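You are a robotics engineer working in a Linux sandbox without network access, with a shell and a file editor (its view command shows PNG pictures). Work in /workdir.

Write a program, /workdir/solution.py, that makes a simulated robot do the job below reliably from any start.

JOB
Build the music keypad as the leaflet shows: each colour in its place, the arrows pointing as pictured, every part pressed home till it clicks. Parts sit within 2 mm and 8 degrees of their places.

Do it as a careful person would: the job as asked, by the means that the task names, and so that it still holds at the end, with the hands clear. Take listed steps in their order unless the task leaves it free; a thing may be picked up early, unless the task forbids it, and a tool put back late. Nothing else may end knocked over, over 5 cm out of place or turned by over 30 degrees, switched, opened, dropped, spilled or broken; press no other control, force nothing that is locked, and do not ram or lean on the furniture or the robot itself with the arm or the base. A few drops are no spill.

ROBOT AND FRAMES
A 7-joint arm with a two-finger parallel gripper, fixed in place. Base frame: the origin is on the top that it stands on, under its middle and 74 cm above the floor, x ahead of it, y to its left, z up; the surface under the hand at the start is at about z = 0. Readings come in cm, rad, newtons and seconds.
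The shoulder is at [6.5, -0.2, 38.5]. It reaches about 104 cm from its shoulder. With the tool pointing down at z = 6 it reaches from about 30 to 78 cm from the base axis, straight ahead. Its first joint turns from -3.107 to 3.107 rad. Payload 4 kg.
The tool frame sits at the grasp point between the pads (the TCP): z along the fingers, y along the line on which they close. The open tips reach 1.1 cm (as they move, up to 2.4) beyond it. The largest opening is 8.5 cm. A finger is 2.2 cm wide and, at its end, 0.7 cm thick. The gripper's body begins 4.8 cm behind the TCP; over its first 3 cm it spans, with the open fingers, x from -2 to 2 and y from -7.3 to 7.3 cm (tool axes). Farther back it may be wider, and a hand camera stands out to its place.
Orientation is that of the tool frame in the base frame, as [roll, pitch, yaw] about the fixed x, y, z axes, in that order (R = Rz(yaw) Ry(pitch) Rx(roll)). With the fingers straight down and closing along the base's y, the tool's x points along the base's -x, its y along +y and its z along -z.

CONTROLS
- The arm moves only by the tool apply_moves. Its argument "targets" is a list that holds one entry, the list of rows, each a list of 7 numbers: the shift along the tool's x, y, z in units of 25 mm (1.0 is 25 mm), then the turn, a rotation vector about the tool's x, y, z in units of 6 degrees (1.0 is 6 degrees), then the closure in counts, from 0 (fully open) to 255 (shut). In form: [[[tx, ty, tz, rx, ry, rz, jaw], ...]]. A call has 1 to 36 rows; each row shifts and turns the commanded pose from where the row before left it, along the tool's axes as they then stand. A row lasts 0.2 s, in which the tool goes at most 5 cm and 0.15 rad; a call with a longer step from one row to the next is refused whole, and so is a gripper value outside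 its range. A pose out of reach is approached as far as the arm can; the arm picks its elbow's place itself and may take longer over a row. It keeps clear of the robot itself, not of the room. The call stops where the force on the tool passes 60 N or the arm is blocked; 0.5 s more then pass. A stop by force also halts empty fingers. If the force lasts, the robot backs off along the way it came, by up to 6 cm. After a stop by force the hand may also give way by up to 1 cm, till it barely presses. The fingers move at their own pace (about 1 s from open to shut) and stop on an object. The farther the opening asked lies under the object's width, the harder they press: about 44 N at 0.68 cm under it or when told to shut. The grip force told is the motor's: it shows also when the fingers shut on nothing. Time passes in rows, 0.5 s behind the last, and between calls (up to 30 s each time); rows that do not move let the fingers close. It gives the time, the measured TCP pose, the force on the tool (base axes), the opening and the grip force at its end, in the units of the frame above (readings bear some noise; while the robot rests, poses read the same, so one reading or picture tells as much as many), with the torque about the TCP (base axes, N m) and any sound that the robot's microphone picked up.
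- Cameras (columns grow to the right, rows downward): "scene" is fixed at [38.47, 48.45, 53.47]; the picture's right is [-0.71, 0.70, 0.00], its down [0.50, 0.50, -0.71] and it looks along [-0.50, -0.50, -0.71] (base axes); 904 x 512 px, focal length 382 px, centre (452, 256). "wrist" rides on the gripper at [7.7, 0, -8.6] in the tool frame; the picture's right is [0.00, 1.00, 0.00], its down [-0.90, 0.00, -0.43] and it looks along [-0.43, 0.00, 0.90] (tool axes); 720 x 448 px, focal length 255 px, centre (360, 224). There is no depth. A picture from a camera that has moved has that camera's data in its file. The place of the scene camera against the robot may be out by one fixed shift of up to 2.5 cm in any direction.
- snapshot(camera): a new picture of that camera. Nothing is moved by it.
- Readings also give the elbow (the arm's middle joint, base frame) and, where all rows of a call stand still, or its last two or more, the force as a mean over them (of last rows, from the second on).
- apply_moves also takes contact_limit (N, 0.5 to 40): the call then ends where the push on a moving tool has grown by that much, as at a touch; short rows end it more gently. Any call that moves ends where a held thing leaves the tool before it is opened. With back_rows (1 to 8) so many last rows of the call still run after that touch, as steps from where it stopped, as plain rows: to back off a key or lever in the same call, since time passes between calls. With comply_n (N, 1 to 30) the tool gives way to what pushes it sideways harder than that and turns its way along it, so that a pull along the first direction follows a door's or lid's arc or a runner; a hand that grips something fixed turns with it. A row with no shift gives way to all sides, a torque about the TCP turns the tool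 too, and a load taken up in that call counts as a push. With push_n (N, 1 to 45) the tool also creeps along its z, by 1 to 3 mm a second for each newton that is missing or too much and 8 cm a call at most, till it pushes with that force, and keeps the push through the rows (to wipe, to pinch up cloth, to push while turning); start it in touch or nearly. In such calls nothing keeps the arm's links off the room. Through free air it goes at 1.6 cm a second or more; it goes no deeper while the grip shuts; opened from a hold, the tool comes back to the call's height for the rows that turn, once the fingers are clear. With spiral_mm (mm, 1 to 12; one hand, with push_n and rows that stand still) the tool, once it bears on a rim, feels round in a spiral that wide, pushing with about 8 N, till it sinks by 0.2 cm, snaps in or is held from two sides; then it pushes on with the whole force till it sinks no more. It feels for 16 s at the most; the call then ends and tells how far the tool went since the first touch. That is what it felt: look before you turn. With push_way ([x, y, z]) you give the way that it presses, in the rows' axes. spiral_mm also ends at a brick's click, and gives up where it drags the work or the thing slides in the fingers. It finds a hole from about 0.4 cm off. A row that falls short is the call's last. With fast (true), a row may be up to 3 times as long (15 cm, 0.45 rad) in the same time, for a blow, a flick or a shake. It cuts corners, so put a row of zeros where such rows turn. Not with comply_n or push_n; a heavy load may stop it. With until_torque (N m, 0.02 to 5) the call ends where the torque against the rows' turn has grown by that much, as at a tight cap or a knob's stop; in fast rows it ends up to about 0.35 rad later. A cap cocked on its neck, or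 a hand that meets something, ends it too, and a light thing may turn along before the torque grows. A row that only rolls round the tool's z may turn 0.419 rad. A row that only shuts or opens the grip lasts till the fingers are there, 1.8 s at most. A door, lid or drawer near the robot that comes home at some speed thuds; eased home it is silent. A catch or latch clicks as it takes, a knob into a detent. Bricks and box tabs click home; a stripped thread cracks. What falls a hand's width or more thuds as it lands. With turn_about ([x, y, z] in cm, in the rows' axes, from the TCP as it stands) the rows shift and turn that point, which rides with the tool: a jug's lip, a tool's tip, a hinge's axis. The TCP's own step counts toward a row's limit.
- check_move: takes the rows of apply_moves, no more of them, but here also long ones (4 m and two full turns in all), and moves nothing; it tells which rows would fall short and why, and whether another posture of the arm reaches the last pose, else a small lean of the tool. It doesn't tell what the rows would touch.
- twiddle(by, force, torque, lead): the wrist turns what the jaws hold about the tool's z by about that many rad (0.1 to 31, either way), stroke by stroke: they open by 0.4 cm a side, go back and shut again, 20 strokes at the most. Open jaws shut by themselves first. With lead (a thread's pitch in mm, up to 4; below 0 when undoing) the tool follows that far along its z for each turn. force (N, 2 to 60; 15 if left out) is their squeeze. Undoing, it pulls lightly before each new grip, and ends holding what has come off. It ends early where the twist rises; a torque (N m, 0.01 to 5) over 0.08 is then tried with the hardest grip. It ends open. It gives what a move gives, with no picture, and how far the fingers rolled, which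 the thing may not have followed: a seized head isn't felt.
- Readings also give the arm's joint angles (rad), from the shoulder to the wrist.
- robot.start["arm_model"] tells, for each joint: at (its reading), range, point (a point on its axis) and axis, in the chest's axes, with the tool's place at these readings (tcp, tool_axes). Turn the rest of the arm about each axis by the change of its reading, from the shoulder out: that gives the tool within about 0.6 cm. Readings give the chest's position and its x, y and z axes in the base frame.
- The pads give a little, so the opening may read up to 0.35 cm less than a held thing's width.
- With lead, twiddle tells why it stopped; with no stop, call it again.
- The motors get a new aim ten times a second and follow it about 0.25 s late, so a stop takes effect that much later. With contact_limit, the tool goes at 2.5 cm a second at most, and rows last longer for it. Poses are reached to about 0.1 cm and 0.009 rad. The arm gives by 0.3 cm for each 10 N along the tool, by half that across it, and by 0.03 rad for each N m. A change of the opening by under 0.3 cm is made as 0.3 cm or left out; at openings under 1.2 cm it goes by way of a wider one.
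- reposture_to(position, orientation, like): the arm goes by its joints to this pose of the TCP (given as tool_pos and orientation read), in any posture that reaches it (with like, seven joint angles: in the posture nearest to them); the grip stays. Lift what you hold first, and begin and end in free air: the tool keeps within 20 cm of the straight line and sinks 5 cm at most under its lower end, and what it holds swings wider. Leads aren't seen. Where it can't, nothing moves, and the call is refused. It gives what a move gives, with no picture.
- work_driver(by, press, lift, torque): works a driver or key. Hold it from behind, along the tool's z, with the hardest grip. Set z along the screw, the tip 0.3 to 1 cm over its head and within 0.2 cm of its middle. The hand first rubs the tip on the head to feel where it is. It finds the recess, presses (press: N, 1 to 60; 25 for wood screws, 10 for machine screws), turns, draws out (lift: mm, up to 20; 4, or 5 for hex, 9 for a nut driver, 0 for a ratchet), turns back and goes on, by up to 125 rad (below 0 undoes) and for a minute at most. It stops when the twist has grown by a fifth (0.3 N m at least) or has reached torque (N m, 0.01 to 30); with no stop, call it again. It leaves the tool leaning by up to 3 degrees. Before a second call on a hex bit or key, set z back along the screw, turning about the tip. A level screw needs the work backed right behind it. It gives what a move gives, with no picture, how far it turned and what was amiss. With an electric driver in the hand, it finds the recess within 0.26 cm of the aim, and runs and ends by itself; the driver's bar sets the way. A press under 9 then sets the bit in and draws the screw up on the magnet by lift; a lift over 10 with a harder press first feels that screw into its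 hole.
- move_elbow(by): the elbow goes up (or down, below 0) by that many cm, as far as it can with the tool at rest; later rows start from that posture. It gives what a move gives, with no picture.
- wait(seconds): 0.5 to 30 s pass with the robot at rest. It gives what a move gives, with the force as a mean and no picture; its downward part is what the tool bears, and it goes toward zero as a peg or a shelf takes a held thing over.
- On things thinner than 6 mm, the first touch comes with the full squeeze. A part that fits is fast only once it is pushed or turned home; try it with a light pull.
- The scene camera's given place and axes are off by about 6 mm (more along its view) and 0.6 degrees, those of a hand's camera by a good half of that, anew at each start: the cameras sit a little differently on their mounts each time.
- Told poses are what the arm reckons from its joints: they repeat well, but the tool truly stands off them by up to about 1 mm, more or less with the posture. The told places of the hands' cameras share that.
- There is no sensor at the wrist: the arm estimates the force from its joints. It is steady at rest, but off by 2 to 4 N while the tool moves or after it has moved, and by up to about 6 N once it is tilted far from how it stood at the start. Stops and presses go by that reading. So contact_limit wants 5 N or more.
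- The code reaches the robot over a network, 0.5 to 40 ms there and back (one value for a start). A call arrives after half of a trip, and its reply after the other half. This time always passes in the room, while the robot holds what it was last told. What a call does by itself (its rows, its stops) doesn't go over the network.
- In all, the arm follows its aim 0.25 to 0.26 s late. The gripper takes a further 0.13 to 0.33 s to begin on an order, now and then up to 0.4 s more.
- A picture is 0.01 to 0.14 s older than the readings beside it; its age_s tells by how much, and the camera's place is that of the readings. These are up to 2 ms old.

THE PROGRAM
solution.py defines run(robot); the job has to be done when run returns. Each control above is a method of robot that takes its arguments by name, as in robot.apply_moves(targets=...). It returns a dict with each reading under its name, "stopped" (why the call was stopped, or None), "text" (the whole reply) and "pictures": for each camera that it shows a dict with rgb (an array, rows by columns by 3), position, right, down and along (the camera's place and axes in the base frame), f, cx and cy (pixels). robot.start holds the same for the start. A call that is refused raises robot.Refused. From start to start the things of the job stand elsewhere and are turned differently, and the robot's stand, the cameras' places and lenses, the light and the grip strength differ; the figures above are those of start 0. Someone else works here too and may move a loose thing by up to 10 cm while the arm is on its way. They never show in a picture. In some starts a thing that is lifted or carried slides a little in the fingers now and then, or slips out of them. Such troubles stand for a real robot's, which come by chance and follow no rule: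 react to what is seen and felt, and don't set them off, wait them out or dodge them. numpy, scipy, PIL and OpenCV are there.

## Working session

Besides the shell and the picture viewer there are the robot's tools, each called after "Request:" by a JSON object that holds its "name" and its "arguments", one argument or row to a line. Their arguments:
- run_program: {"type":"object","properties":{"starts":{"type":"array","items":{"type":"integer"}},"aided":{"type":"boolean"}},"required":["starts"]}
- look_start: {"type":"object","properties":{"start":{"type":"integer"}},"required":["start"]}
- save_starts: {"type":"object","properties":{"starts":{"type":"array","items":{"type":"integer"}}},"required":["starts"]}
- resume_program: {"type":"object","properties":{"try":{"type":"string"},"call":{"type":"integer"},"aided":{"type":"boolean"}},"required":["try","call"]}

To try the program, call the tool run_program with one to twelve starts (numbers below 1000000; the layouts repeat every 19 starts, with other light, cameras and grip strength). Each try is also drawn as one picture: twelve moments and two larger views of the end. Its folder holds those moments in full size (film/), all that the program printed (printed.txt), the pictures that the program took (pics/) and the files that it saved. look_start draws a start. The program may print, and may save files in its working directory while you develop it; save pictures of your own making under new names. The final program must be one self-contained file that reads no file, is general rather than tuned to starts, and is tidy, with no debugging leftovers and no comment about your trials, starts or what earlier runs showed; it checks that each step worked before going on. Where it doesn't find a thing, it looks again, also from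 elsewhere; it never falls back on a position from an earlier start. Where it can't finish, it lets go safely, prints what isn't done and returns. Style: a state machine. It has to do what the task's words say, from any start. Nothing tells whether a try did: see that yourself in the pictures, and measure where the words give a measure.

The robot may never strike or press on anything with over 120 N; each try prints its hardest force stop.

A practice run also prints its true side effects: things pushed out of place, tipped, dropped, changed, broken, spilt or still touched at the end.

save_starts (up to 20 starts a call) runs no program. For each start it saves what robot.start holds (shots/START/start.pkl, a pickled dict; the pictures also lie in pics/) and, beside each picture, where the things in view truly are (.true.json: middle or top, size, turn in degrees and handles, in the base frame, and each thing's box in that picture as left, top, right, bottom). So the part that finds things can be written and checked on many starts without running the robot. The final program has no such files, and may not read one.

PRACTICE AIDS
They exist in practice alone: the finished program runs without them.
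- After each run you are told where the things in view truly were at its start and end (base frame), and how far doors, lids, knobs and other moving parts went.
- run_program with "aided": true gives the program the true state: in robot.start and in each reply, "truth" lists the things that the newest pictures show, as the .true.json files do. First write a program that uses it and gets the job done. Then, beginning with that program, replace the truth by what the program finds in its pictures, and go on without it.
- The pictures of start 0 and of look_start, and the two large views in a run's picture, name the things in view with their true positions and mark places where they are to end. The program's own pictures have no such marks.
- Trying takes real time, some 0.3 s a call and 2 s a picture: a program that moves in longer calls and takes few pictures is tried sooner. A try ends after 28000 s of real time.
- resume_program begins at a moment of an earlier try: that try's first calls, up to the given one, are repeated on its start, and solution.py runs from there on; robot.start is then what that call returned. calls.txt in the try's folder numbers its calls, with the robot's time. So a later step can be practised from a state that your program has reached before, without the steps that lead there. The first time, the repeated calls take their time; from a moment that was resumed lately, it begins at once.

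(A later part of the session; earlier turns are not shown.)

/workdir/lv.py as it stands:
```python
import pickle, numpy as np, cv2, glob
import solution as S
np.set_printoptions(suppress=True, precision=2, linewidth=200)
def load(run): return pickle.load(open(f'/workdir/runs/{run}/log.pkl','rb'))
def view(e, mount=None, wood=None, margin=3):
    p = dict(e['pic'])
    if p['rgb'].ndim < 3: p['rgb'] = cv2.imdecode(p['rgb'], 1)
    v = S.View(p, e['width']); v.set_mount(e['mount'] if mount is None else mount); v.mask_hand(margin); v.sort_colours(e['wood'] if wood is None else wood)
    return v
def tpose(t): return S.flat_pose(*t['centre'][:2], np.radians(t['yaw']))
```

```bash
cd /workdir && ls && md5sum solution.py solution_042.py && cat mk.sh && wc -l src/* && grep -n "TOLD_MOUNT\|View(" -r src lv.py
```

```text
__pycache__
cal7.npy
cal7b.npy
chk.py
col.py
data.py
e1.py
e2.py
e3.py
e_.py
ed.py
g1.py
g2.py
g3.py
g4.py
geo.py
groups.pkl
icons.pkl
k2.py
k3.py
k4.py
k5.py
k6.py
lay.py
lib0.py
log.txt
lst.py
lv.py
m1.py
m2.py
mk.sh
mon.sh
mont.py
mounts.pkl
o1.txt
o2.txt
oncase.pkl
pics
runs
sheet.py
shots
solution.py
solution_034.py
solution_042.py
src
src_018
src_023
src_027
src_029
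src_032
src_034
src_039
src_042
start0
sv
t1.py
t10.py
t11.py
t12.py
t13.py
t14.py
t15.py
t16.py
t17.py
t18.py
t19.py
t2.py
t20.py
t21.py
t22.py
t23.py
t24.py
t3.py
t4.py
t5.py
t6.py
t7.py
t8.py
t9.py
v
viz.py
c0f8cca6a4b9916559397288024b729b  solution.py
c0f8cca6a4b9916559397288024b729b  solution_042.py
#!/bin/bash
cd /workdir; cat src/[a-z]_*.py "$@" > solution.py; python3 -m py_compile solution.py && (python3 -m pyflakes solution.py 2>/dev/null | head)
   112 src/a_frames.py
   292 src/b_room.py
   154 src/c_view.py
   170 src/d_find.py
    56 src/dev_collect.py
    17 src/dev_drop.py
    14 src/dev_elbow.py
    17 src/dev_foot.py
    17 src/dev_probe.py
     1 src/dev_r.py
   114 src/dev_run.py
     3 src/dev_t.py
   253 src/e_shape.py
   221 src/f_parts.py
   227 src/g_plan.py
   313 src/h_bench.py
   371 src/i_job.py
  2352 total
src/c_view.py:39:        self.tool = self.told @ inverse(TOLD_MOUNT)
src/b_room.py:17:TOLD_MOUNT = shift(7.646, -0.145, -8.511) @ turn(y=-0.4437) @ turn(z=np.pi / 2)
src/a_frames.py:23:class NoView(Trouble):
src/g_plan.py:97:            eye = place(pose @ TOLD_MOUNT)
src/g_plan.py:107:        raise NoView('no place to look from')
src/dev_run.py:73:                p = dict(e['pic']); p['rgb'] = cv2.imdecode(p['rgb'], 1); v = View(p, e['width']); v.set_mount(self.mount); v.mask_hand(6); v.sort_colours(self.wood)
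src/h_bench.py:87:        view = View(reply['pictures']['wrist'], self.arm.width)
lv.py:8:    v = S.View(p, e['width']); v.set_mount(e['mount'] if mount is None else mount); v.mask_hand(margin); v.sort_colours(e['wood'] if wood is None else wood)
```

```bash
cd /workdir && cat src/a_frames.py src/b_room.py src/c_view.py
```

```text
"""Builds the music keypad: four switches, four caps and the knob, in the leaflet's order.

The program is a state machine (class Job).  It surveys the table with the wrist camera,
calibrates that camera on the case, and then finds, grips, fits, presses and checks one part
after the other.  Lengths are in cm, angles in rad, and poses are 4 x 4 matrices.
"""
import contextlib
import functools
import itertools
from dataclasses import dataclass, replace

import cv2
import numpy as np
from scipy import ndimage
from scipy.optimize import least_squares
from scipy.spatial.transform import Rotation


class Trouble(Exception):
    """A step did not work."""


class NoView(Trouble):
    """The camera cannot be brought to where it sees a point."""


# ------------------------------------------------------------------------------------ frames

UP = np.array([0.0, 0.0, 1.0])
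CIRCLE = np.array([(np.cos(angle), np.sin(angle)) for angle in np.arange(20) * np.pi / 10])
SQUARE = np.array([(1.0, -1), (1, 1), (-1, 1), (-1, -1)])
ROW_TURN = 0.14                         # the largest turn in one row of a move


def shift(x=0.0, y=0.0, z=0.0):
    pose = np.eye(4)
    pose[:3, 3] = x, y, z
    return pose


def turn(x=0.0, y=0.0, z=0.0):
    """The turn by a rotation vector."""
    pose = np.eye(4)
    pose[:3, :3] = cv2.Rodrigues(np.array([x, y, z], float))[0]
    return pose


def flat_pose(x, y, yaw):
    return shift(x, y) @ turn(z=yaw)


def inverse(pose):
    return np.linalg.inv(pose)


def apply(pose, points):
    return np.asarray(points, float) @ pose[:3, :3].T + pose[:3, 3]


def place(pose):
    return pose[:3, 3]


def rotvec(pose):
    return Rotation.from_matrix(pose[:3, :3]).as_rotvec()


def heading(pose):
    return np.arctan2(pose[1, 0], pose[0, 0])


def tilt(pose):
    """How far a pose's z is from pointing up."""
    return np.arccos(np.clip(pose[2, 2], -1, 1))


def lean(pose):
    """How far a pose's z is from pointing down."""
    return np.pi - tilt(pose)


def norm(vectors):
    return np.linalg.norm(vectors, axis=-1)


def unit(vectors):
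    return vectors / np.maximum(norm(vectors), 1e-9)[..., None]


def wrap(angle):
    return (angle + np.pi) % (2 * np.pi) - np.pi


def apart(one, other):
    """The distance and the angle between two poses."""
    return norm(place(one) - place(other)), norm(rotvec(inverse(one) @ other))


def ring(outline, size, height, at=(0, 0)):
    return np.c_[outline * size + at, np.full(len(outline), height)]


def level_grid(xs, ys, height):
    return np.dstack([*np.meshgrid(xs, ys, indexing='ij'), np.full((len(xs), len(ys)), height)])


def line(start, goal, step):
    """Poses on the straight way from start (left out) to goal, one for each row of a move."""
    way, spin = place(goal) - place(start), rotvec(inverse(start) @ goal)
    count = int(max(1, np.ceil(norm(way) / step), np.ceil(norm(spin) / ROW_TURN)))
    return [shift(*way * t) @ start @ turn(*spin * t) for t in np.arange(1, count + 1) / count]


# ---------------------------------------------------------------------- the arm and the room

DOWN = turn(x=np.pi)
BASE_AXIS = np.array([6.0, 0.0])
SHOULDER = np.array([0.5, 38.5])        # out from the base axis, height
UPPER_ARM, FOREARM, HAND_LENGTH = 42.1, 31.4, 31.0
SPAN = (25.3, 72.9)                     # usable distances from the shoulder to the wrist
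MAX_ROLL = 2.6                          # usable roll of the hand against the arm's plane
MAX_BEND = 1.97                         # usable bend of the wrist
MAX_BEARING = 2.2
TRAVEL_HEIGHT = 7.5
JAW_WIDTHS = (0.0, 0.44, 1.13, 1.84, 2.53, 3.24, 4.53, 6.51, 8.51)
JAW_COUNTS = (255, 240, 220, 200, 180, 160, 120, 60, 0)
PAD_HALF = 1.1
# The wrist camera's pose in the tool frame, as the robot tells it.
TOLD_MOUNT = shift(7.646, -0.145, -8.511) @ turn(y=-0.4437) @ turn(z=np.pi / 2)


def tip_reach(width):
    """How far the finger tips stand beyond the TCP."""
    return np.interp(width, (0.0, 2.0, 3.0, 5.0, 8.5), (2.42, 2.42, 2.34, 2.1, 1.07))


@functools.cache
def pad_balls(width):
    """Balls (x, y, z, radius) that fill the finger pads, out to their corners."""
    tip, half = tip_reach(width), width / 2
    balls = [(x, half + 0.35, tip - back, 0.35)
             for back in (0.35, 1.0, 1.8, 2.6, 3.4) for x in (-0.75, 0, 0.75)]
    balls += [(x, half + y, tip, 0) for x in (-PAD_HALF, 0, PAD_HALF) for y in (0, 0.7)]
    return np.vstack([balls, np.multiply(balls, (1, -1, 1, 1))])


@functools.cache
def hand_balls(width):
    """Balls that fill the whole hand: pads, their backings, links, body, wrist and camera."""
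    tip, half = tip_reach(width), width / 2
    backing = [(x, half + 1.0, tip - back, 0.38)
               for back in (0.8, 1.5, 2.3, 3.1) for x in (-0.45, 0.45)]
    backing += [(x, half + 1.2, tip - 0.45, 0) for x in (-0.75, 0, 0.75)]
    balls = [*pad_balls(width), *backing, *np.multiply(backing, (1, -1, 1, 1))]
    joint, knuckle = (half + 2.55, tip - 5.1), (5.4 + 0.16 * width, -6.5 - 0.26 * width)
    links = [(half + 0.9, tip - 4.0), *np.linspace(joint, knuckle, 4), (4.0, -8.6)]
    balls += [(x, side * y, z, 0.75) for y, z in links for side in (-1, 1) for x in (-0.9, 0.9)]
    balls += [(0, 0, z, 4.3) for z in (-10.5, -13)]
    balls += [(0, 0, z, 4.8) for z in range(-16, -32, -3)]
    balls += [(x, y, z, 0.9) for x in (7.0, 9.6) for y in (-1, 1) for z in (-8.8, -11.3)]
    balls += [(6.3, y, -15.5, 2.0) for y in (-3, 0, 3)]
    balls += [(-5.0, y, z, 1.3) for y in (-1.1, 1.1) for z in (-9.4, -12)]
    return np.array(balls)


def bearing(point):
    return np.arctan2(point[1] - BASE_AXIS[1], point[0] - BASE_AXIS[0])


def to_polar(pose):
    """A tool pose as: bearing and radius of the wrist, height of the TCP, roll, lean (two)."""
    wrist = place(pose) - HAND_LENGTH * pose[:3, 2]
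    local = turn(z=-bearing(wrist)) @ pose
    axis = np.cross((0, 0, -1), local[:3, 2])
    slant = axis / np.sinc(np.arctan2(norm(axis), -local[2, 2]) / np.pi)
    return np.array([bearing(wrist), norm(wrist[:2] - BASE_AXIS), pose[2, 3],
                     heading(turn(*-slant) @ local), *slant[:2]])


def from_polar(polar):
    toward, radius, height, roll, lean_x, lean_y = polar
    pose = turn(z=toward) @ turn(lean_x, lean_y) @ turn(z=roll) @ DOWN
    wrist = BASE_AXIS + radius * np.array([np.cos(toward), np.sin(toward)])
    return shift(*(wrist + HAND_LENGTH * pose[:2, 2]), height) @ pose


def wrist_span(poses):
    wrist = poses[..., :3, 3] - HAND_LENGTH * poses[..., :3, 2]
    return np.hypot(norm(wrist[..., :2] - BASE_AXIS) - SHOULDER[0], wrist[..., 2] - SHOULDER[1])


def strain(pose):
    """How awkward a tool pose is for the arm; infinite where it is out of reach."""
    span, (toward, radius, _, roll, _, _) = wrist_span(pose), to_polar(pose)
    if not SPAN[0] <= span <= SPAN[1] or abs(roll) > MAX_ROLL or abs(toward) > MAX_BEARING:
        return np.inf
    rise = pose[2, 3] - HAND_LENGTH * pose[2, 2] - SHOULDER[1]
    pitch = np.arctan2(radius - SHOULDER[0], rise) + np.arccos(
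        (FOREARM ** 2 + span ** 2 - UPPER_ARM ** 2) / (2 * FOREARM * span))
    bent, aside, along = (turn(y=-pitch) @ turn(z=-toward) @ pose)[:3, 2]   # against the forearm
    twist = abs(roll) + 0.85 * np.arctan2(abs(aside), abs(bent) + 0.15)
    if along < np.cos(MAX_BEND) or twist > MAX_ROLL + 0.2:
        return np.inf
    return 0.1 * abs(roll) + 3 * max(0, twist - 2.1) + 0.3 * max(0, 28 - span, span - 70)


@dataclass
class Block:
    """An obstacle: a box, grown by a radius."""
    pose: np.ndarray
    half: tuple
    radius: float

    def distance(self, points):
        out = abs((points - place(self.pose)) @ self.pose[:3, :3]) - self.half
        return norm(np.maximum(out, 0)) + np.minimum(out.max(-1), 0) - self.radius


TABLE = Block(shift(z=-50), (300, 300, 50), 0.05)
PLATE = Block(shift(1, 4.5, 8), (11, 16.5, 2), 0.6)
STAND = [PLATE,
         Block(shift(z=3), (7, 7, 1), 3.0),                 # pedestal
         Block(shift(-5.5, 17, 70), (0, 0, 60), 4.0),       # pole
         Block(shift(6, 0, 26), (0, 0, 16), 5.5)]           # the arm's column


def clearance(blocks, poses, balls):
    """The least gap between the blocks and the hand's balls, over one or more tool poses."""
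    poses = np.reshape(poses, (-1, 4, 4))
    centres = balls[:, :3] @ poses[:, :3, :3].transpose(0, 2, 1) + poses[:, None, :3, 3]
    return min((block.distance(centres) - balls[:, 3]).min() for block in blocks)


def backed_off(pose):
    """The pose drawn back along the fingers to the height at which the hand may travel."""
    return pose @ shift(z=-max(0, TRAVEL_HEIGHT - pose[2, 3]) / max(0.5, -pose[2, 2]))


def sweep(corners, step):
    """Tool poses on the way through some polar poses."""
    poses = []
    for one, other in zip(corners, corners[1:]):
        way = other - one
        sway = norm(way[4:])
        length = norm([way[0] * (max(one[1], other[1]) + 10), way[1], way[2]]) + HAND_LENGTH * sway
        count = int(np.ceil(max(length / step, (abs(way[0] + way[3]) + sway) / ROW_TURN) - 1e-6))
        poses += [from_polar(one + way * (k + 1) / count) for k in range(count)]
    return poses


def detours(start, goal):
    """Ways from one polar pose to another, the plainest first."""
    def varied(polar, height, radius=None):
        return np.r_[polar[0], radius or polar[1], max(polar[2], height), polar[3:]]

    yield [start, goal]
    for height in (12, 18, 26, 34, 42):
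        yield [start, varied(start, height), varied(goal, height), goal]
        for radius in (45, 36, 58) + (29,) * (height < 20):
            first, last = varied(start, height, radius), varied(goal, height, radius)
            yield [start, first, last, goal]
            yield [start, varied(start, height), first, last, varied(goal, height), goal]


class Arm:
    """The robot's controls, with the commanded pose and the last readings."""

    def __init__(self, robot):
        self.robot = robot
        self.jaw = 0.0
        self.clicked = False            # whether a click has been heard
        self.read(robot.start)
        self.reset_aim()

    def read(self, reply):
        self.reply = reply
        self.pose = shift(*reply['tool_pos'])
        self.pose[:3, :3] = Rotation.from_euler('xyz', reply['orientation']).as_matrix()
        self.width = reply['grip_width']
        self.force = np.array(reply['contact_force'])
        self.listen(reply)

    def listen(self, reply):
        heard = ' '.join(text for text in reply['text'].splitlines() if 'heard' in text)
        self.clicked |= 'snap' in heard or 'click' in heard

    def holding(self):
        return self.jaw > 250 and self.width > 0.7

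    def rows(self, start, poses):
        steps = [inverse(one) @ other for one, other in zip([start, *poses], poses)]
        return [[*(place(step) / 2.5).tolist(), *(rotvec(step) / np.radians(6)).tolist(), self.jaw]
                for step in steps]

    def follow(self, poses, pressing=False, **options):
        """Moves through the poses.  Tells whether the move ran to its end."""
        for first in range(0, len(poses), 36):
            batch = poses[first:first + 36]
            self.read(self.robot.apply_moves(targets=[self.rows(self.aim, batch)], **options))
            if self.reply['stopped'] or 'out of reach' in self.reply['text']:
                self.reset_aim()
                return False
            moved = apart(self.aim, batch[-1])[0] > 0.2
            self.aim = batch[-1]
            if moved and not pressing:
                self.correct_aim()
        return True

    def reset_aim(self):
        self.aim, self.samples = self.pose, 1

    def correct_aim(self):
        """Averages out the scatter of single moves in what is known of the commanded pose."""
        self.samples = min(self.samples + 1, 5)
        error = inverse(self.aim) @ self.pose
        share = 1 / self.samples
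        self.aim = self.aim @ shift(*place(error) * share) @ turn(*rotvec(error) * share)

    def straight(self, goal, step=2.0, **options):
        return self.follow(line(self.aim, goal, step), **options)

    def feel_round(self):
        """Bears down lightly and feels in a small spiral for the way in."""
        self.reset_aim()
        down = (-self.pose[2, :3]).tolist()
        self.follow([self.aim] * 2, pressing=True, push_n=10, spiral_mm=3, push_way=down)
        self.reset_aim()

    def bear_down(self, force):
        """Presses down in steps, till a click or till that force."""
        for _ in range(12):
            if self.force[2] > (8 if self.clicked else force - 4):
                break
            if not self.follow([shift(z=-0.35) @ self.aim] * 2, pressing=True):
                break

    def unload(self):
        self.follow([shift(z=0.02) @ self.pose] * 2, pressing=True)

    def set_jaws(self, width):
        """The opening for the next rows."""
        self.jaw = float(np.interp(width, JAW_WIDTHS, JAW_COUNTS))

    def move_jaws(self, width):
        self.set_jaws(width)
        self.follow([self.aim] * 3)

    def route(self, goal, blocks):
        """Poses on a free way to the goal, or None."""
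        asked = np.interp(-self.jaw, np.negative(JAW_COUNTS), JAW_WIDTHS)
        balls = hand_balls(max(self.width, asked))
        first, last = backed_off(self.aim), backed_off(goal)
        start, end = to_polar(first), to_polar(last)
        wrist_joint = self.reply['joint angles'][6]
        if abs(start[3]) > 2.4 and abs(wrist_joint) > 1.5:
            start[3] = wrist_joint + wrap(start[3] - wrist_joint)
        least = min(0, clearance(blocks, [first, last], balls) - 0.05)
        ends = wrist_span(np.array([first, last]))
        low, high = min(SPAN[0], *ends) - 0.3, max(SPAN[1], *ends) + 0.2
        for corners in detours(start, end):
            poses = np.array([first, *sweep(corners, 2.0)])
            spans = wrist_span(poses)
            in_reach = low < spans.min() and spans.max() < high
            if in_reach and clearance(blocks, poses, balls) >= least:
                lift = line(self.aim, first, 2.0) if first[2, 3] > self.aim[2, 3] else []
                sink = line(last, goal, 2.0) if last[2, 3] > goal[2, 3] else []
                return lift + sweep(corners, 4.0) + sink
        return None

    def travel(self, goal, blocks):
        poses = self.route(goal, blocks)
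        if poses is None:
            raise Trouble('no free way')
        if not self.follow(poses + [goal]) or apart(self.pose, goal)[0] > 0.5:
            self.reset_aim()
            raise Trouble('the arm did not get there')
        self.raise_elbow()

    def unfold(self, polar):
        """Goes to a high pose by the joints, into the plain posture with the elbow up."""
        goal = from_polar(polar)
        self.read(self.robot.reposture_to(
            position=place(goal).tolist(),
            orientation=Rotation.from_matrix(goal[:3, :3]).as_euler('xyz').tolist(),
            like=[float(polar[0]), 0.2, 0.0, 1.8, 0.0, 1.1, float(polar[3])]))
        self.reset_aim()

    def twisted(self):
        return abs(wrap(self.reply['joint angles'][4])) > 2.0

    def untwist(self, toward, blocks):
        """Turns a flipped wrist back, at a high pose where it is stretched and hardly swings."""
        polar = [toward, 27, 22, np.clip(to_polar(self.aim)[3], -MAX_ROLL, MAX_ROLL), 0, -0.4]
        self.follow(self.route(from_polar(polar), blocks) or [])
        if self.pose[2, 3] > 15:
            self.unfold(polar)

    def raise_elbow(self):
        """Brings an elbow that has swung out back over the arm."""
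        polar = to_polar(self.pose)
        elbow = np.array(self.reply['elbow'][:2]) - BASE_AXIS
        aside = abs(elbow @ (-np.sin(polar[0]), np.cos(polar[0])))
        if aside > 12 and abs(polar[3]) < 2.2 and self.pose[2, 3] > TRAVEL_HEIGHT - 0.5:
            self.read(self.robot.move_elbow(by=30))


# ---------------------------------------------------------------------------------- pictures

WOOD = np.float32([143, 113, 77])       # the table's colour in white light
# Colours by how they differ from the wood: hue (degrees), its tolerance, the least strength.
HUES = {'red': (15, 23, 0.35), 'pink': (62, 24, 0.24), 'blue': (120, 22, 0.6),
        'teal': (159, 15, 0.4), 'green': (203, 29, 0.3), 'yellow': (-86, 22, 0.3),
        'orange': (-37, 27, 0.24), 'grey': (120, 32, 0.14)}


def chroma(rgb):
    logs = np.log(rgb + 8)
    return logs[..., (0, 2)] - logs[..., 1:2]


def ramp(values, middle, width):
    return np.clip(0.5 + (values - middle) / width, 0, 1).astype(np.float32)


def blur(image, sigma):
    return cv2.GaussianBlur(image, (0, 0), sigma)


def grown(mask, margin):
    return cv2.dilate(mask, np.ones((2 * margin + 1,) * 2, np.uint8)).astype(np.float32)


class View:
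    """A wrist picture with the camera's pose."""

    def __init__(self, picture, width):
        self.rgb = picture['rgb'].astype(np.float32)
        self.focal = picture['f']
        self.centre = np.array([picture['cx'], picture['cy']]) - 0.5
        self.told = shift(*picture['position'])
        axes = np.array([picture['right'], picture['down'], picture['along']]).T
        self.told[:3, :3] = Rotation.from_matrix(axes).as_matrix()
        self.tool = self.told @ inverse(TOLD_MOUNT)
        self.width = width
        self.known = np.zeros(self.rgb.shape[:2], np.float32)   # where it shows known things
        self.set_mount(np.eye(4))

    def set_mount(self, mount):
        """Takes the correction from the camera's told pose to its true one."""
        self.camera = self.told @ mount
        self.eye = place(self.camera)

    def project(self, points):
        local = (np.asarray(points) - self.eye) @ self.camera[:3, :3]
        return local[..., :2] / np.maximum(local[..., 2:], 1e-3) * self.focal + self.centre

    def ground(self, pixels, height):
        """The points at that height which the pixels show."""
        rays = (pixels - self.centre) @ self.camera[:3, :2].T + self.focal * self.camera[:3, 2]
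        return self.eye + rays * (height - self.eye[2]) / np.minimum(rays[..., 2:], -1e-3)

    def scale(self, point):
        """Pixels for each cm at that point."""
        return self.focal / max((point - self.eye) @ self.camera[:3, 2], 1e-3)

    def sample(self, image, pixels):
        """The image's values at an array of pixels; zero outside it."""
        grid = np.clip(pixels, -1e4, 1e4).astype(np.float32).reshape(len(pixels), -1, 2)
        values = cv2.remap(image, grid, None, cv2.INTER_LINEAR)
        return values.reshape(pixels.shape[:-1] + image.shape[2:])

    def outline(self, points):
        """The mask of a convex solid."""
        corners = np.clip(self.project(points), -3000, 3000).round().astype(np.int32)
        mask = np.zeros(self.rgb.shape[:2], np.uint8)
        return cv2.fillConvexPoly(mask, cv2.convexHull(corners), 1)

    def mask_hand(self, margin):
        """Marks where the picture is free of the hand, with a margin in pixels."""
        tip, half = tip_reach(self.width), self.width / 2
        pad = [(PAD_HALF, y, z) for y in (half, half + 0.75) for z in (tip, tip - 3.8)]
        finger = [(1.4, half + 0.8, tip - 2.0), (1.4, half + 3.2, tip - 4.6), (1.4, 7.0, -7.0),
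                  (2.0, half + 0.4, tip - 3.4), (2.0, 1.0, -7.0)]
        hand = np.zeros(self.rgb.shape[:2], np.uint8)
        hand[int(0.87 * len(hand)):] = 1
        for corners, side in itertools.product((pad, finger), (-1, 1)):
            solid = np.vstack([np.multiply(corners, (x, side, 1)) for x in (-1, 1)])
            hand |= self.outline(apply(self.tool, solid))
        self.free = 1 - grown(hand, margin)

    def mask_leaflet(self, leaflet):
        """Marks where the picture shows the leaflet, whose paper is as grey as some parts."""
        pixels = np.dstack(np.indices(self.free.shape)[::-1])
        x, y, _ = apply(inverse(leaflet), self.ground(pixels, 0)).transpose(2, 0, 1)
        behind = (y > FOOT - 0.2) & (abs(x) < SHEET_HALF[0] + 1)
        self.known = grown(behind.astype(np.uint8), 1)

    def mask_keypad(self, case, seated):
        """Marks where the picture shows only the dark case and the parts seated in it."""
        plate = self.outline(apply(case, CASE.solids[0].high)) * self.free
        if plate.any():
            parts = sum(grown(self.outline(apply(seat, shape.corners)), 2)
                        for shape, seat in seated)
            lighter = self.light - np.median(self.light[plate > 0])
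            bright = self.colour('grey') * ramp(lighter, 0.3, 0.2)
            body = grown(self.outline(apply(case, CASE.corners)), 2)
            self.known = np.minimum(1, np.where(body, 1 - bright, self.known) + parts)

    def sort_colours(self, wood):
        """Rates each pixel's likeness to each colour, against the table around it."""
        soft = blur(self.rgb, 0.7)
        woody = (norm(chroma(soft) - chroma(wood)) < 0.12) & (soft[..., 1] > 0.4 * wood[1])
        weight = (woody * self.free)[..., None]
        small = cv2.resize(np.dstack([soft * weight, weight]), None, fx=0.125, fy=0.125,
                           interpolation=cv2.INTER_AREA)
        sums = blur(small, 3)
        table = (sums[..., :3] + 0.02 * wood) / (sums[..., 3:] + 0.02)
        even = soft / cv2.resize(table / WOOD, self.free.shape[::-1])
        tint = chroma(even) - chroma(WOOD)
        strength, hue = norm(tint), np.degrees(np.arctan2(tint[..., 1], tint[..., 0]))
        self.light = np.log((even + 8) / (WOOD + 8)).mean(-1)
        rated = {'wood': ramp(-strength, -0.14, 0.1)}
        for name, (middle, spread, least) in HUES.items():
            off = abs((hue - middle + 180) % 360 - 180)
            rated[name] = ramp(strength, least, 0.5 * least) * ramp(-off, -spread, 8)
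        rated['dark'] = ramp(-self.light, 0.45, 0.3) * ramp(tint[..., 1] - tint[..., 0], 0.1, 0.15)
        rated['grey'] *= ramp(-strength, -0.6, 0.15) * ramp(self.light, -0.55, 0.3)
        self.ratings = {name: cv2.convertScaleAbs(rated[name], alpha=255) for name in rated}

    def colour(self, name):
        """Each pixel's likeness to that colour, from 0 to 1."""
        return self.ratings[name].astype(np.float32) / 255

    def loose(self, name):
        """Each pixel's likeness to a loose part of that colour."""
        return self.colour(name) * (1 - self.known if name == 'grey' else 1)


def hidden(point, eye, blocks):
    """Whether one of the blocks stands between the eye and the point."""
    sight = np.linspace(point, eye, 60)
    return any((block.distance(sight) + block.radius).min() < 0.3 for block in blocks)


def table_colour(views):
    """The commonest colour of the surface around the robot's stand."""
    grid = level_grid(*(centre + np.arange(-42.0, 43) for centre in BASE_AXIS), 0)
    around = abs(norm(grid[..., :2] - BASE_AXIS) - 32) < 10
    colours = np.zeros((0, 3), np.float32)
    for view in views:
        pixels = view.project(grid)
        shown = (view.sample(view.free, pixels) > 0.9) & (norm((grid - view.eye)[..., :2]) < 40)
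        colours = np.vstack([colours, view.sample(blur(view.rgb, 1.5), pixels)[around & shown]])
    if len(colours) < 50:
        raise Trouble('the table is not in sight')
    colours = colours[colours[:, 1] > 0.7 * np.median(colours[:, 1])]
    alike = norm(chroma(colours[::5, None]) - chroma(colours)) < 0.07
    return np.median(colours[alike[alike.sum(1).argmax()]], axis=0)
```

```bash
cd /workdir && cat src/h_bench.py src/g_plan.py
```

```text
# ----------------------------------------------------- what is known, and how it is found out

WORK_MIDDLE = (5, -29, 0)   # the middle of the table's working area, in the leaflet's frame
TOUCH = 6.5                 # newtons that count as a touch


class Bench:
    """The arm at the table: what is known of the things, and the acts that the states share."""

    def __init__(self, robot):
        self.robot, self.arm = robot, Arm(robot)
        self.parts = leaflet_parts()
        self.room = self.snug_room = [TABLE, *STAND]
        self.mount, self.calibrated = np.eye(4), False
        self.wood = self.leaflet = self.case = None
        self.overviews, self.spots, self.places = [], [], []
        self.search_heights = itertools.cycle((17, 19, 21, 23))     # each search sees other views
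        self.part = None                # the part that is being worked on
        self.held = None                # its pose in the tool frame
        self.hold_width = 0.0
        self.failed = []                # tool poses that did not work for it
        self.moves = 0                  # how often it has been set down

    # ---- moving

    def set_room(self, leaflet, margin):
        self.leaflet = leaflet
        self.room, self.snug_room = room_blocks(leaflet, WIDE_MARGIN), room_blocks(leaflet, margin)

    def planner(self):
        things = [Block(shift(*spot.point), (0.55, 0.55, 0.3), 0.6) for spot in self.neighbours()]
        if self.case is not None:
            things.append(Block(self.case, (*CASE_HALF, CASE_TOP), 0.03))
            if not self.covers_shaft():
                things.append(Block(self.case @ shift(SHAFT), (0.15, 0.15, SHAFT_TOP - 0.2), 0.25))
            for shape, seat in self.seated():
                for solid in shape.solids[-2:]:
                    (half, _, low), high = solid.low.max(0), solid.high[0, 2]
                    things.append(Block(seat @ shift(z=low), (half, half, high - low), 0.05))
        return Planner(self.room, self.snug_room, things, self.failed)

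    def go(self, goal):
        """Travels to the goal; where the arm falls short, once more from its plain posture."""
        for again in (False, True):
            if again or (self.arm.twisted() and self.held is None):
                self.arm.untwist(bearing(apply(self.leaflet, WORK_MIDDLE)), self.room)
            try:
                self.arm.travel(goal, self.room)
                return
            except Trouble:
                if self.held is not None:
                    self.check_hold()
                if again or self.arm.reply['stopped']:
                    self.failed.append(goal)
                    raise

    def check_hold(self):
        if not self.arm.holding():
            raise Trouble(f'the {self.part.name} slipped out')

    def lift(self):
        if self.arm.pose[2, 3] < TRAVEL_HEIGHT - 0.3:
            self.arm.straight(hovering(self.arm.aim))

    def let_go(self):
        """Takes the load off the tool, opens the jaws a little and lifts them."""
        arm = self.arm
        arm.unload()
        width = max(arm.width, self.part.kind.width)
        arm.move_jaws(width + 0.9)
        self.held = None
        if arm.width < width + 0.4:
            arm.move_jaws(width + 1.3)
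        self.lift()

    def touch_down(self, goal, beyond, force=TOUCH):
        """Sinks slowly to the goal and a little beyond, till something is met."""
        self.arm.straight(shift(z=-beyond) @ goal, 0.2, pressing=True, contact_limit=force)

    # ---- looking

    def picture(self):
        reply = self.robot.snapshot(camera='wrist')
        self.arm.listen(reply)
        view = View(reply['pictures']['wrist'], self.arm.width)
        view.set_mount(self.mount)
        view.mask_hand(3 if self.calibrated else 12)
        if self.wood is not None:
            view.sort_colours(self.wood)
        return view

    def look(self):
        view = self.picture()
        if self.calibrated:
            view.mask_leaflet(self.leaflet)
            view.mask_keypad(self.case, self.seated())
        self.note_spots(view)
        return view

    def look_at(self, point, ahead, distances, roll=None, unlike=()):
        wish = (to_polar(self.arm.aim)[3], 0.3) if roll is None else (roll, 3.0)
        width = self.arm.width if self.held is not None else 3.2
        if self.held is None:
            self.arm.set_jaws(width)
        self.go(self.planner().viewpoint(point, ahead, distances, width, *wish, unlike))
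        return self.look()

    def look_around(self, near=None):
        """Views of the surroundings of a point, low ones first, and then of the whole table."""
        origin = place(self.arm.pose) if near is None else near
        points = [apply(self.leaflet, (x, y, 0)) for y in (-22, -42) for x in (5, -20, 30)]
        points.sort(key=lambda point: norm(point - origin))
        high = (next(self.search_heights), 30)
        looks = [] if near is None else [(near * (1, 1, 0), (7.6, 12)), (near * (1, 1, 0), high)]
        for point, distances in looks + [(point, high) for point in points]:
            for roll in (1.7, -1.7) if to_polar(self.arm.aim)[3] > 0 else (-1.7, 1.7):
                with contextlib.suppress(NoView):
                    yield self.look_at(point, distances[0] / 6, distances, roll)

    def in_sight(self, view, point):
        return on_table(self.leaflet, point) and not hidden(point, view.eye, self.room[1:-1])

    def measure_leaflet(self, views):
        """Finds just where the leaflet stands, so that a part can be taken from its foot."""
        leaflet = fit_leaflet(self.leaflet, views)
        if leaflet is not None:
            self.set_room(leaflet, SNUG_MARGIN)

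    # ---- the loose parts

    def note_spots(self, view):
        """Replaces what is known of the loose parts wherever the view shows the table."""
        def shown(point):
            around = view.project(point + ring(SQUARE, 1.5, 0))
            return (view.sample(view.free, around).min() > 0.9 and self.in_sight(view, point)
                    and norm(point - view.eye) < 60)

        wanted = sorted({part.colour for part in self.parts if not part.home})
        fresh = [spot for colour in wanted for spot in find_spots(view, colour)
                 if self.in_sight(view, spot.point)]
        if self.held is not None:
            in_hand = view.project(place(view.tool @ self.held))
            fresh = [spot for spot in fresh if norm(view.project(spot.point) - in_hand) > 30]
        for spot in fresh:
            spot.range = norm(spot.point - view.eye)
        for old in self.spots:
            again = [spot for spot in fresh
                     if spot.colour == old.colour and norm(spot.point - old.point) < 2.5]
            if again and old.range < 0.6 * again[0].range:
                again[0].point, again[0].range = old.point, old.range
            if not again and old.colour in wanted and not shown(old.point):
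                fresh.append(old)
        self.spots = fresh

    def neighbours(self):
        """The spots that are loose things other than the part that is being worked on."""
        spots = [spot for spot in self.spots if spot.score >= 0.5 and not self.on_case(spot.point)]
        if self.part is None or self.part.pose is None:
            return spots
        middle, alike = apply(self.part.pose, self.part.middle()), (self.part.colour, 'grey')
        return [spot for spot in spots
                if norm(spot.point - middle) > (1.9 if spot.colour in alike else 1.3)]

    def measure(self, point):
        """Looks at a spot from several sides: how surely it is the part, its pose, and the views.

        Two views do for a part that stands untouched; any other is also seen from low down.
        """
        part, looked, views, pixels = self.part, [], [], []
        sure, pose = 0, None
        misses = 0 if part.pose is None else 3 if norm(point - place(part.pose)) < 2 else 1
        for ahead in (6.5, 0.5, 0.5, 0.5, 0.5):
            try:
                view = self.look_at(point, ahead, (6.5, 10, 15), unlike=looked)
            except NoView:
                continue
            looked.append(view)
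            height = 0.9 + CASE_TOP * self.on_case(point)
            near = [(view.ground(view.project(spot.point), height), spot.score)
                    for spot in find_spots(view, part.colour)]
            near = [(other, score) for other, score in near if norm((other - point)[:2]) < 3]
            if not near:
                if views or len(looked) <= misses:
                    continue
                break
            point = max(near, key=lambda spot: spot[1] - 0.15 * norm(spot[0] - point))[0]
            views.append(view)
            pixels.append(view.project(point))
            if len(views) > 1:
                sure, pose = self.identify(views, triangulate(views, pixels))
                untouched = part.pose is None and sure > 0.6 and tilt(pose) < 0.1
                if untouched or sure < 0.2 or len(views) == 4:
                    break
        return sure, pose, views

    def identify(self, views, point):
        """How surely the thing at the point is the part and not another of its colour; its pose."""
        if not -2 < point[2] < 7:
            return 0, None
        sure, pose = estimate(self.part, views, point, self.keypad())
        for other in self.parts:
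            rival = other.colour == self.part.colour and other is not self.part and not other.home
            if rival and estimate(other, views, point, self.keypad())[0] > sure:
                return 0, None
        return sure, pose

    def free_spot(self):
        """A bare place on the table, in easy reach and near the case; another after some moves."""
        radius = (47, 52, 43)[self.moves // 4 % 3]
        choices, neighbours = [], self.neighbours()
        for point, rough in self.places:
            gap = min([norm(spot.point - point) for spot in neighbours], default=99)
            if gap >= 5 and not self.on_case(point, 5):
                cost = (20 * max(0.25, rough) + 0.5 * max(0, 8 - gap)
                        + 0.3 * abs(norm(point[:2] - BASE_AXIS) - radius)
                        + 0.08 * norm(point - place(self.case)))
                choices.append((cost, point))
        if not choices:
            raise Trouble('no free place on the table')
        return cheapest_first(choices)[0][1]

    # ---- the case and what is seated in it

    def on_case(self, point, margin=0.0):
        if self.case is None:
            return False
        return (abs(apply(inverse(self.case), point)[:2]) < np.add(CASE_HALF, margin)).all()

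    def covers_shaft(self):
        """Whether the part that is being worked on lies right over the knob's shaft."""
        if self.part is None or self.part.pose is None:
            return False
        middle = apply(inverse(self.case) @ self.part.pose, self.part.middle())
        return norm(middle[:2] - (SHAFT, 0)) < 0.7

    def seated(self, case=None):
        """The shapes and poses of the parts that are home."""
        case = self.case if case is None else case
        return [(part.shape, part.seat(case)) for part in self.parts if part.home]

    def keypad(self):
        return [(CASE, self.case), *self.seated()]

    def case_in(self, view):
        """The case's pose in a view, wherever it lies, or None."""
        guess = guess_case(view, self.in_sight)
        if guess is None:
            return None
        rated, pixel = [(0, None)], view.project(apply(guess, CASE_TOP * UP))
        for height, yaw in itertools.product((-0.8, 0, 0.8), heading(guess) + np.array([0, np.pi])):
            with contextlib.suppress(Trouble):
                pose = flat_pose(*view.ground(pixel, CASE_TOP + height)[:2], yaw)
                pose, _ = fit_case(pose, view, self.seated(pose), (8, 5, 3), 0.15, height)
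                pose, seen = fit_case(pose, view, self.seated(pose), (2, 1.5), 0.3, pose[2, 3])
                if self.calibrated:
                    pose, seen = fit_case(pose, view, self.seated(pose), (2, 1.5))
                outline, sockets = (support(CASE, pose, view, self.seated(pose), group)
                                    for group in (BODY, FAINT))
                parts = sum(colour_at_seat(part, pose, view) for part in self.parts if part.home)
                if seen and sockets + parts > 0.3:
                    rated.append((outline + sockets + parts, pose))
        return max(rated, key=lambda entry: entry[0])[1]

    def relocate_case(self):
        """Finds the case from afar and measures it from near by."""
        known, near = (self.overviews[::-1], None) if self.case is None else ([], place(self.case))
        for view in itertools.chain(known, self.look_around(near)):
            guess = guess_case(view, self.in_sight)
            if guess is None:
                continue
            distances = (10, 14, 19) if self.held is None else (6, 10, 14)
            pose = self.case_in(self.look_at(apply(guess, CASE_TOP * UP), 4, distances))
            if pose is not None:
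                self.case = pose
                return
            self.case = guess
        raise Trouble('the case is not in sight')

    def track_case(self, view, nearer):
        """Measures the case anew.  Tells whether it is still about where it was."""
        try:
            pose, seen = fit_case(self.case, view, self.seated() + nearer)
        except Trouble:
            return False
        if seen:
            self.case = pose
        return seen

    def in_seat(self, part, pose):
        error = inverse(part.seat(self.case)) @ pose
        twist = wrap(heading(error) * part.turns) / part.turns
        return (norm(place(error)[:2]) < 0.2 and abs(error[2, 3]) < 0.35
                and max(tilt(error), abs(twist)) < np.radians(8))

    def seen_in_seat(self, part, view):
        """Whether the view shows the part in its seat: its edges, its colour and its icon."""
        others = [(shape, seat) for shape, seat in self.seated() if shape is not part.shape]
        slack = (0.2, 0.2, 0.08, 0, 0, 0.05)
        pose = fit(part.shape, part.seat(self.case), [view], slack, (3, 2, 1.5), others)
        shares = [support(part.shape, pose, view, others), colour_at_seat(part, self.case, view)]
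        if part.shape.marks:
            shares.append(icon_match(part.shape, pose, [view]))
        return min(shares) > 0.4 and self.in_seat(part, pose)

    def has_slid(self, view):
        """Whether the opening or the view shows that the part has shifted in the fingers."""
        expected = view.tool @ self.held
        pose = fit(self.part.shape, expected, [view], (0.3, 0.1, 0, 0, 0, 0), FINE,
                   axes=view.tool[:3, :3])
        return (apart(pose, expected)[0] > 0.14 or abs(self.arm.width - self.hold_width) > 0.08
                or support(self.part.shape, pose, view) < 0.43)


# ---------------------------------------------------------------------------------- planning

MAX_LEAN = np.radians(56)
JAW_PLAYS = (1.3, 0.7)      # how much wider than a part the jaws open to take it


def hovering(pose):
    """The pose lifted straight up to the height at which the hand may travel."""
    return shift(z=max(0, TRAVEL_HEIGHT + 0.01 - pose[2, 3])) @ pose


def cheapest_first(choices):
    """Tuples that begin with a cost, in its order and without the impossible ones."""
    return sorted((choice for choice in choices if np.isfinite(choice[0])),
                  key=lambda choice: choice[0])


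@dataclass
class Plan:
    """Where the hand takes a part, and where it lets go of it."""
    grip: np.ndarray            # the tool's pose in the part's frame
    turned: np.ndarray          # which way round the part is taken
    opening: float
    release: np.ndarray = None  # the tool's pose where the part is set down; None if it is fitted
    rough: bool = False         # the grip is not square on the part's faces

    def pick(self, pose):
        return pose @ self.turned @ self.grip


def fitting_grips(kind):
    """Grips across the case that leave the part's foot free, a little off the seated neighbour."""
    for slant, side in itertools.product(np.radians((0, 8, -8, 16, -16, 24, -24)), (0, np.pi)):
        corner = np.sign(slant) * PAD_HALF
        low = shift(0.45, 0, kind.grip)
        if slant:
            low = shift(corner * np.exp(-abs(slant) / 0.3), 0, kind.grip - 0.08)
        tips = low @ turn(y=slant) @ shift(-corner) @ turn(z=side) @ DOWN
        yield tips @ shift(z=-tip_reach(kind.width))


@functools.cache
def turning_grip(part, slant, before, after):
    """The share of the part that a slanted grip covers, and that grip.

    The fingers clear the table at both tilts of the part.
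    """
    half, low, high = part.kind.band
    face = list(itertools.product(np.linspace(-half, half, 9), [0], np.linspace(low, high, 5)))
    tilts = [shift(z=-part.lowest(turn(y=angle))) @ turn(y=angle) for angle in (before, after)]
    best = 0, None
    for aside, depth in itertools.product(np.linspace(-1, 1, 11), np.arange(-0.3, 0.8, 0.05)):
        tips = shift(*part.middle()) @ turn(y=slant) @ DOWN @ shift(aside, 0, depth)
        ends = apply(tips, [(-PAD_HALF, 0, 0), (PAD_HALF, 0, 0)])
        gaps = [apply(lying, ends)[:, 2].min() for lying in tilts]
        if gaps[0] > 0.2 and gaps[1] > 0.15 - part.kind.drop:
            x, _, z = apply(inverse(tips), face).T
            covered = np.mean(ramp(-abs(x), -PAD_HALF, 0.3) * ramp(-z, 0, 0.3)) - 0.02 * abs(aside)
            if covered > best[0]:
                best = covered, tips @ shift(z=-tip_reach(part.kind.width))
    return best


class Planner:
    """Chooses poses that the arm can reach and at which the hand is clear of things."""

    def __init__(self, room, snug_room, things, failed):
        self.room, self.snug_room, self.things, self.failed = room, snug_room, things, failed

    def effort(self, *poses):
        if any(lean(pose) > MAX_LEAN for pose in poses):
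            return np.inf
        for pose, failed in itertools.product(poses, self.failed):
            if norm(place(pose) - place(failed)) < 1.5 and apart(pose, failed)[1] < 0.2:
                return np.inf
        return max(strain(pose) for pose in poses) + 3 * lean(poses[0])

    def is_clear(self, low, high, width, blocks=()):
        """Whether the way between the poses is free; only the fingers may go near the leaflet."""
        poses, balls = [low, *line(low, high, 1.0)], hand_balls(width)
        return (clearance([*self.snug_room, *blocks], poses, balls) > 0
                and clearance(self.room, poses, balls[balls[:, 2] < -2]) > 0
                and clearance(self.room, high, balls) > 0)

    def viewpoint(self, point, ahead, distances, width, roll, roll_weight, unlike=()):
        """A pose whose camera sees the point, lying that far ahead of the fingers' line."""
        choices = []
        leans, spread = [(slant, 0) for slant in (0, 0.3, 0.55, -0.25, -0.5)], 0.33
        if len(unlike) > 1:
            leans, spread = leans + [(0, 0.4)], 0.7
        spins = np.arange(-10, 11) / 4
        for distance, (slant, dip), spin in itertools.product(distances, leans, spins):
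            pose = (shift(*point) @ turn(z=bearing(point)) @ turn(y=slant) @ turn(z=spin)
                    @ turn(y=dip) @ DOWN @ shift(-ahead, 0, -distance))
            eye = place(pose @ TOLD_MOUNT)
            cost = self.effort(pose) + 0.15 * distance + roll_weight * abs(spin - roll)
            for view in unlike:
                cost += 8 * max(0, 1 - norm(unit(eye - point) - unit(view.eye - point)) / spread)
            if pose[2, 3] > TRAVEL_HEIGHT - 1:
                choices.append((cost, pose, eye))
        for _, pose, eye in cheapest_first(choices):
            clear = self.is_clear(pose, pose, width, self.things)
            if clear and not hidden(point, eye, self.room[1:]):
                return pose
        raise NoView('no place to look from')

    def opening(self, pick, width):
        """How wide the jaws may open to take only a thing of that width; 0 if there is no room."""
        between = np.vstack([pad_balls(0), pad_balls(width / 2)])
        if clearance([TABLE, *self.things], pick, between) > 0:
            for play in JAW_PLAYS:
                if self.is_clear(pick, backed_off(pick), width + play, self.things):
                    return width + play
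        return 0

    def fitting(self, part, pose, case):
        """The cost of the easiest plan that takes the part straight to its seat, and that plan."""
        choices = []
        for grip in fitting_grips(part.kind):
            seated = part.seat(case) @ grip
            cost = self.effort(seated, hovering(seated)) + 6 * lean(seated) - 0.2 * grip[0, 0]
            if np.isfinite(cost) and self.is_clear(seated, hovering(seated), part.kind.width + 1):
                for k in range(part.turns):
                    turned = turn(z=2 * np.pi * k / part.turns)
                    pick = pose @ turned @ grip
                    if abs(pick[2, 1]) < 0.15:
                        choices.append((cost + self.effort(pick, backed_off(pick)), grip, turned))
        for cost, grip, turned in cheapest_first(choices):
            if opening := self.opening(pose @ turned @ grip, part.kind.width):
                return cost, Plan(grip, turned, opening)
        return np.inf, None

    def placings(self, part, grip, lying, spot):
        """Costs and tool poses for setting the part down on the spot as it is to lie."""
        for yaw in np.arange(24) * np.pi / 12:
            pose = shift(*spot[:2], -part.lowest(lying)) @ turn(z=bearing(spot) + yaw) @ lying
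            release = pose @ grip
            sideways = abs(np.sin(yaw)) * lean(release)
            yield self.effort(release, hovering(release)) + sideways, release

    def can_release(self, release):
        return self.is_clear(shift(z=0.6) @ release, hovering(release), 3.2, self.things)

    def turnings(self, part, pose):
        """Ways to take the part and tip it toward upright: cost, plan, tilt before and after."""
        slants = np.radians((0, 15, -15, 30, -30, 38, -38, 45, -45, 52, -52))
        faces = part.kind.faces if 0.5 < tilt(pose) < 2.6 else 4
        for k in range(faces):
            turned = turn(z=2 * np.pi * k / faces)
            if abs((pose @ turned)[2, 1]) > 0.15:
                continue
            before = round(float(np.arctan2(-(pose @ turned)[2, 0], pose[2, 2])), 2)
            goals = {(sign * after, 4 * after) for after in np.radians(part.kind.landings)
                     for sign in (1, -1) if after < max(0.1, abs(before) - 0.3)}
            goals |= {(before, 4 * abs(before) + 3)} if abs(before) > 0.1 else set()
            for (after, still_to_do), slant in itertools.product(goals, slants):
                if abs(wrap(slant - before + after)) > MAX_LEAN:
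                    continue
                covered, grip = turning_grip(part, slant - before, before, after)
                if covered > 0.3:
                    pick = pose @ turned @ grip
                    cost = self.effort(pick, backed_off(pick)) + still_to_do - 3 * covered
                    if np.isfinite(cost) and (opening := self.opening(pick, part.kind.width)):
                        yield cost, Plan(grip, turned, opening), before, after

    def leads_on(self, part, pose, case):
        """Whether a part that is let go in that pose can then be fitted or tipped further."""
        angle = np.arctan2(-pose[2, 0], pose[2, 2])
        rest = min(np.radians(part.kind.rests), key=lambda rest: abs(rest - abs(angle)))
        pose = pose @ turn(y=np.sign(angle) * rest - angle)
        pose = shift(z=-part.lowest(pose)) @ pose
        if self.fitting(part, pose, case)[1]:
            return True
        return any(np.isfinite(cost) and self.can_release(release)
                   for _, plan, before, after in self.turnings(part, pose)
                   if abs(after) < abs(before) - 0.3
                   for cost, release in self.placings(part, plan.grip, turn(y=after), place(pose)))

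    def moving(self, part, pose, case, spot):
        """The best plan that sets the part down on the spot, better placed for being fitted."""
        choices = [(cost + more, replace(plan, release=release))
                   for cost, plan, _, after in self.turnings(part, pose)
                   for more, release in self.placings(part, plan.grip, turn(y=after), spot)]
        plans = (plan for _, plan in cheapest_first(choices) if self.can_release(plan.release))
        plans = list(itertools.islice(plans, 120))
        for plan in plans:
            placed = plan.release @ inverse(plan.grip)
            if tilt(placed) <= 0.1:
                placed = placed @ inverse(plan.turned)
            if self.leads_on(part, placed, case):
                return plan
        if not plans:
            return None
        self.failed.clear()             # no way leads on, so what failed gets another chance
        return plans[0]

    def putting(self, part, grip, pose, spot):
        """A tool pose that sets the part down on the spot, tilted as it is in the given pose."""
        lying = shift(*-place(pose)) @ pose
        for _, release in cheapest_first(self.placings(part, grip, lying, spot)):
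            if self.can_release(release):
                return release
        raise Trouble(f'no way to set the {part.name} down')

    def clearing(self, part, pose, spot):
        """A plan that takes a hemmed-in or crooked part by any two sides, to set it down free."""
        centre = apply(pose, part.middle())
        corners = apply(pose, part.shape.corners) - centre
        choices = []
        for yaw, slant in itertools.product(np.arange(24) * np.pi / 12, (0, 0.3, -0.3, 0.6, -0.6)):
            axes = turn(z=yaw) @ turn(y=slant) @ DOWN
            across = corners @ axes[:3, 1]
            width = np.ptp(across)
            middle = shift(*centre) @ axes @ shift(0, across.min() + width / 2, -tip_reach(width))
            cost = self.effort(middle, backed_off(middle)) + 2 * width
            for aside, depth in itertools.product(np.arange(-3, 4) * 0.35, np.arange(-1, 5) * 0.16):
                pick = middle @ shift(aside, 0, depth)
                choices.append((cost + 3 * aside ** 2 - 6 * min(depth, 0.5), pick, max(width, 1.6)))
        for _, pick, width in cheapest_first(choices):
            if opening := self.opening(pick, width):
                grip = inverse(pose) @ pick
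                release = self.putting(part, grip, pose, spot)
                return Plan(grip, np.eye(4), opening, release, rough=True)
        self.failed.clear()
        raise Trouble(f'no way to take the {part.name}')
```

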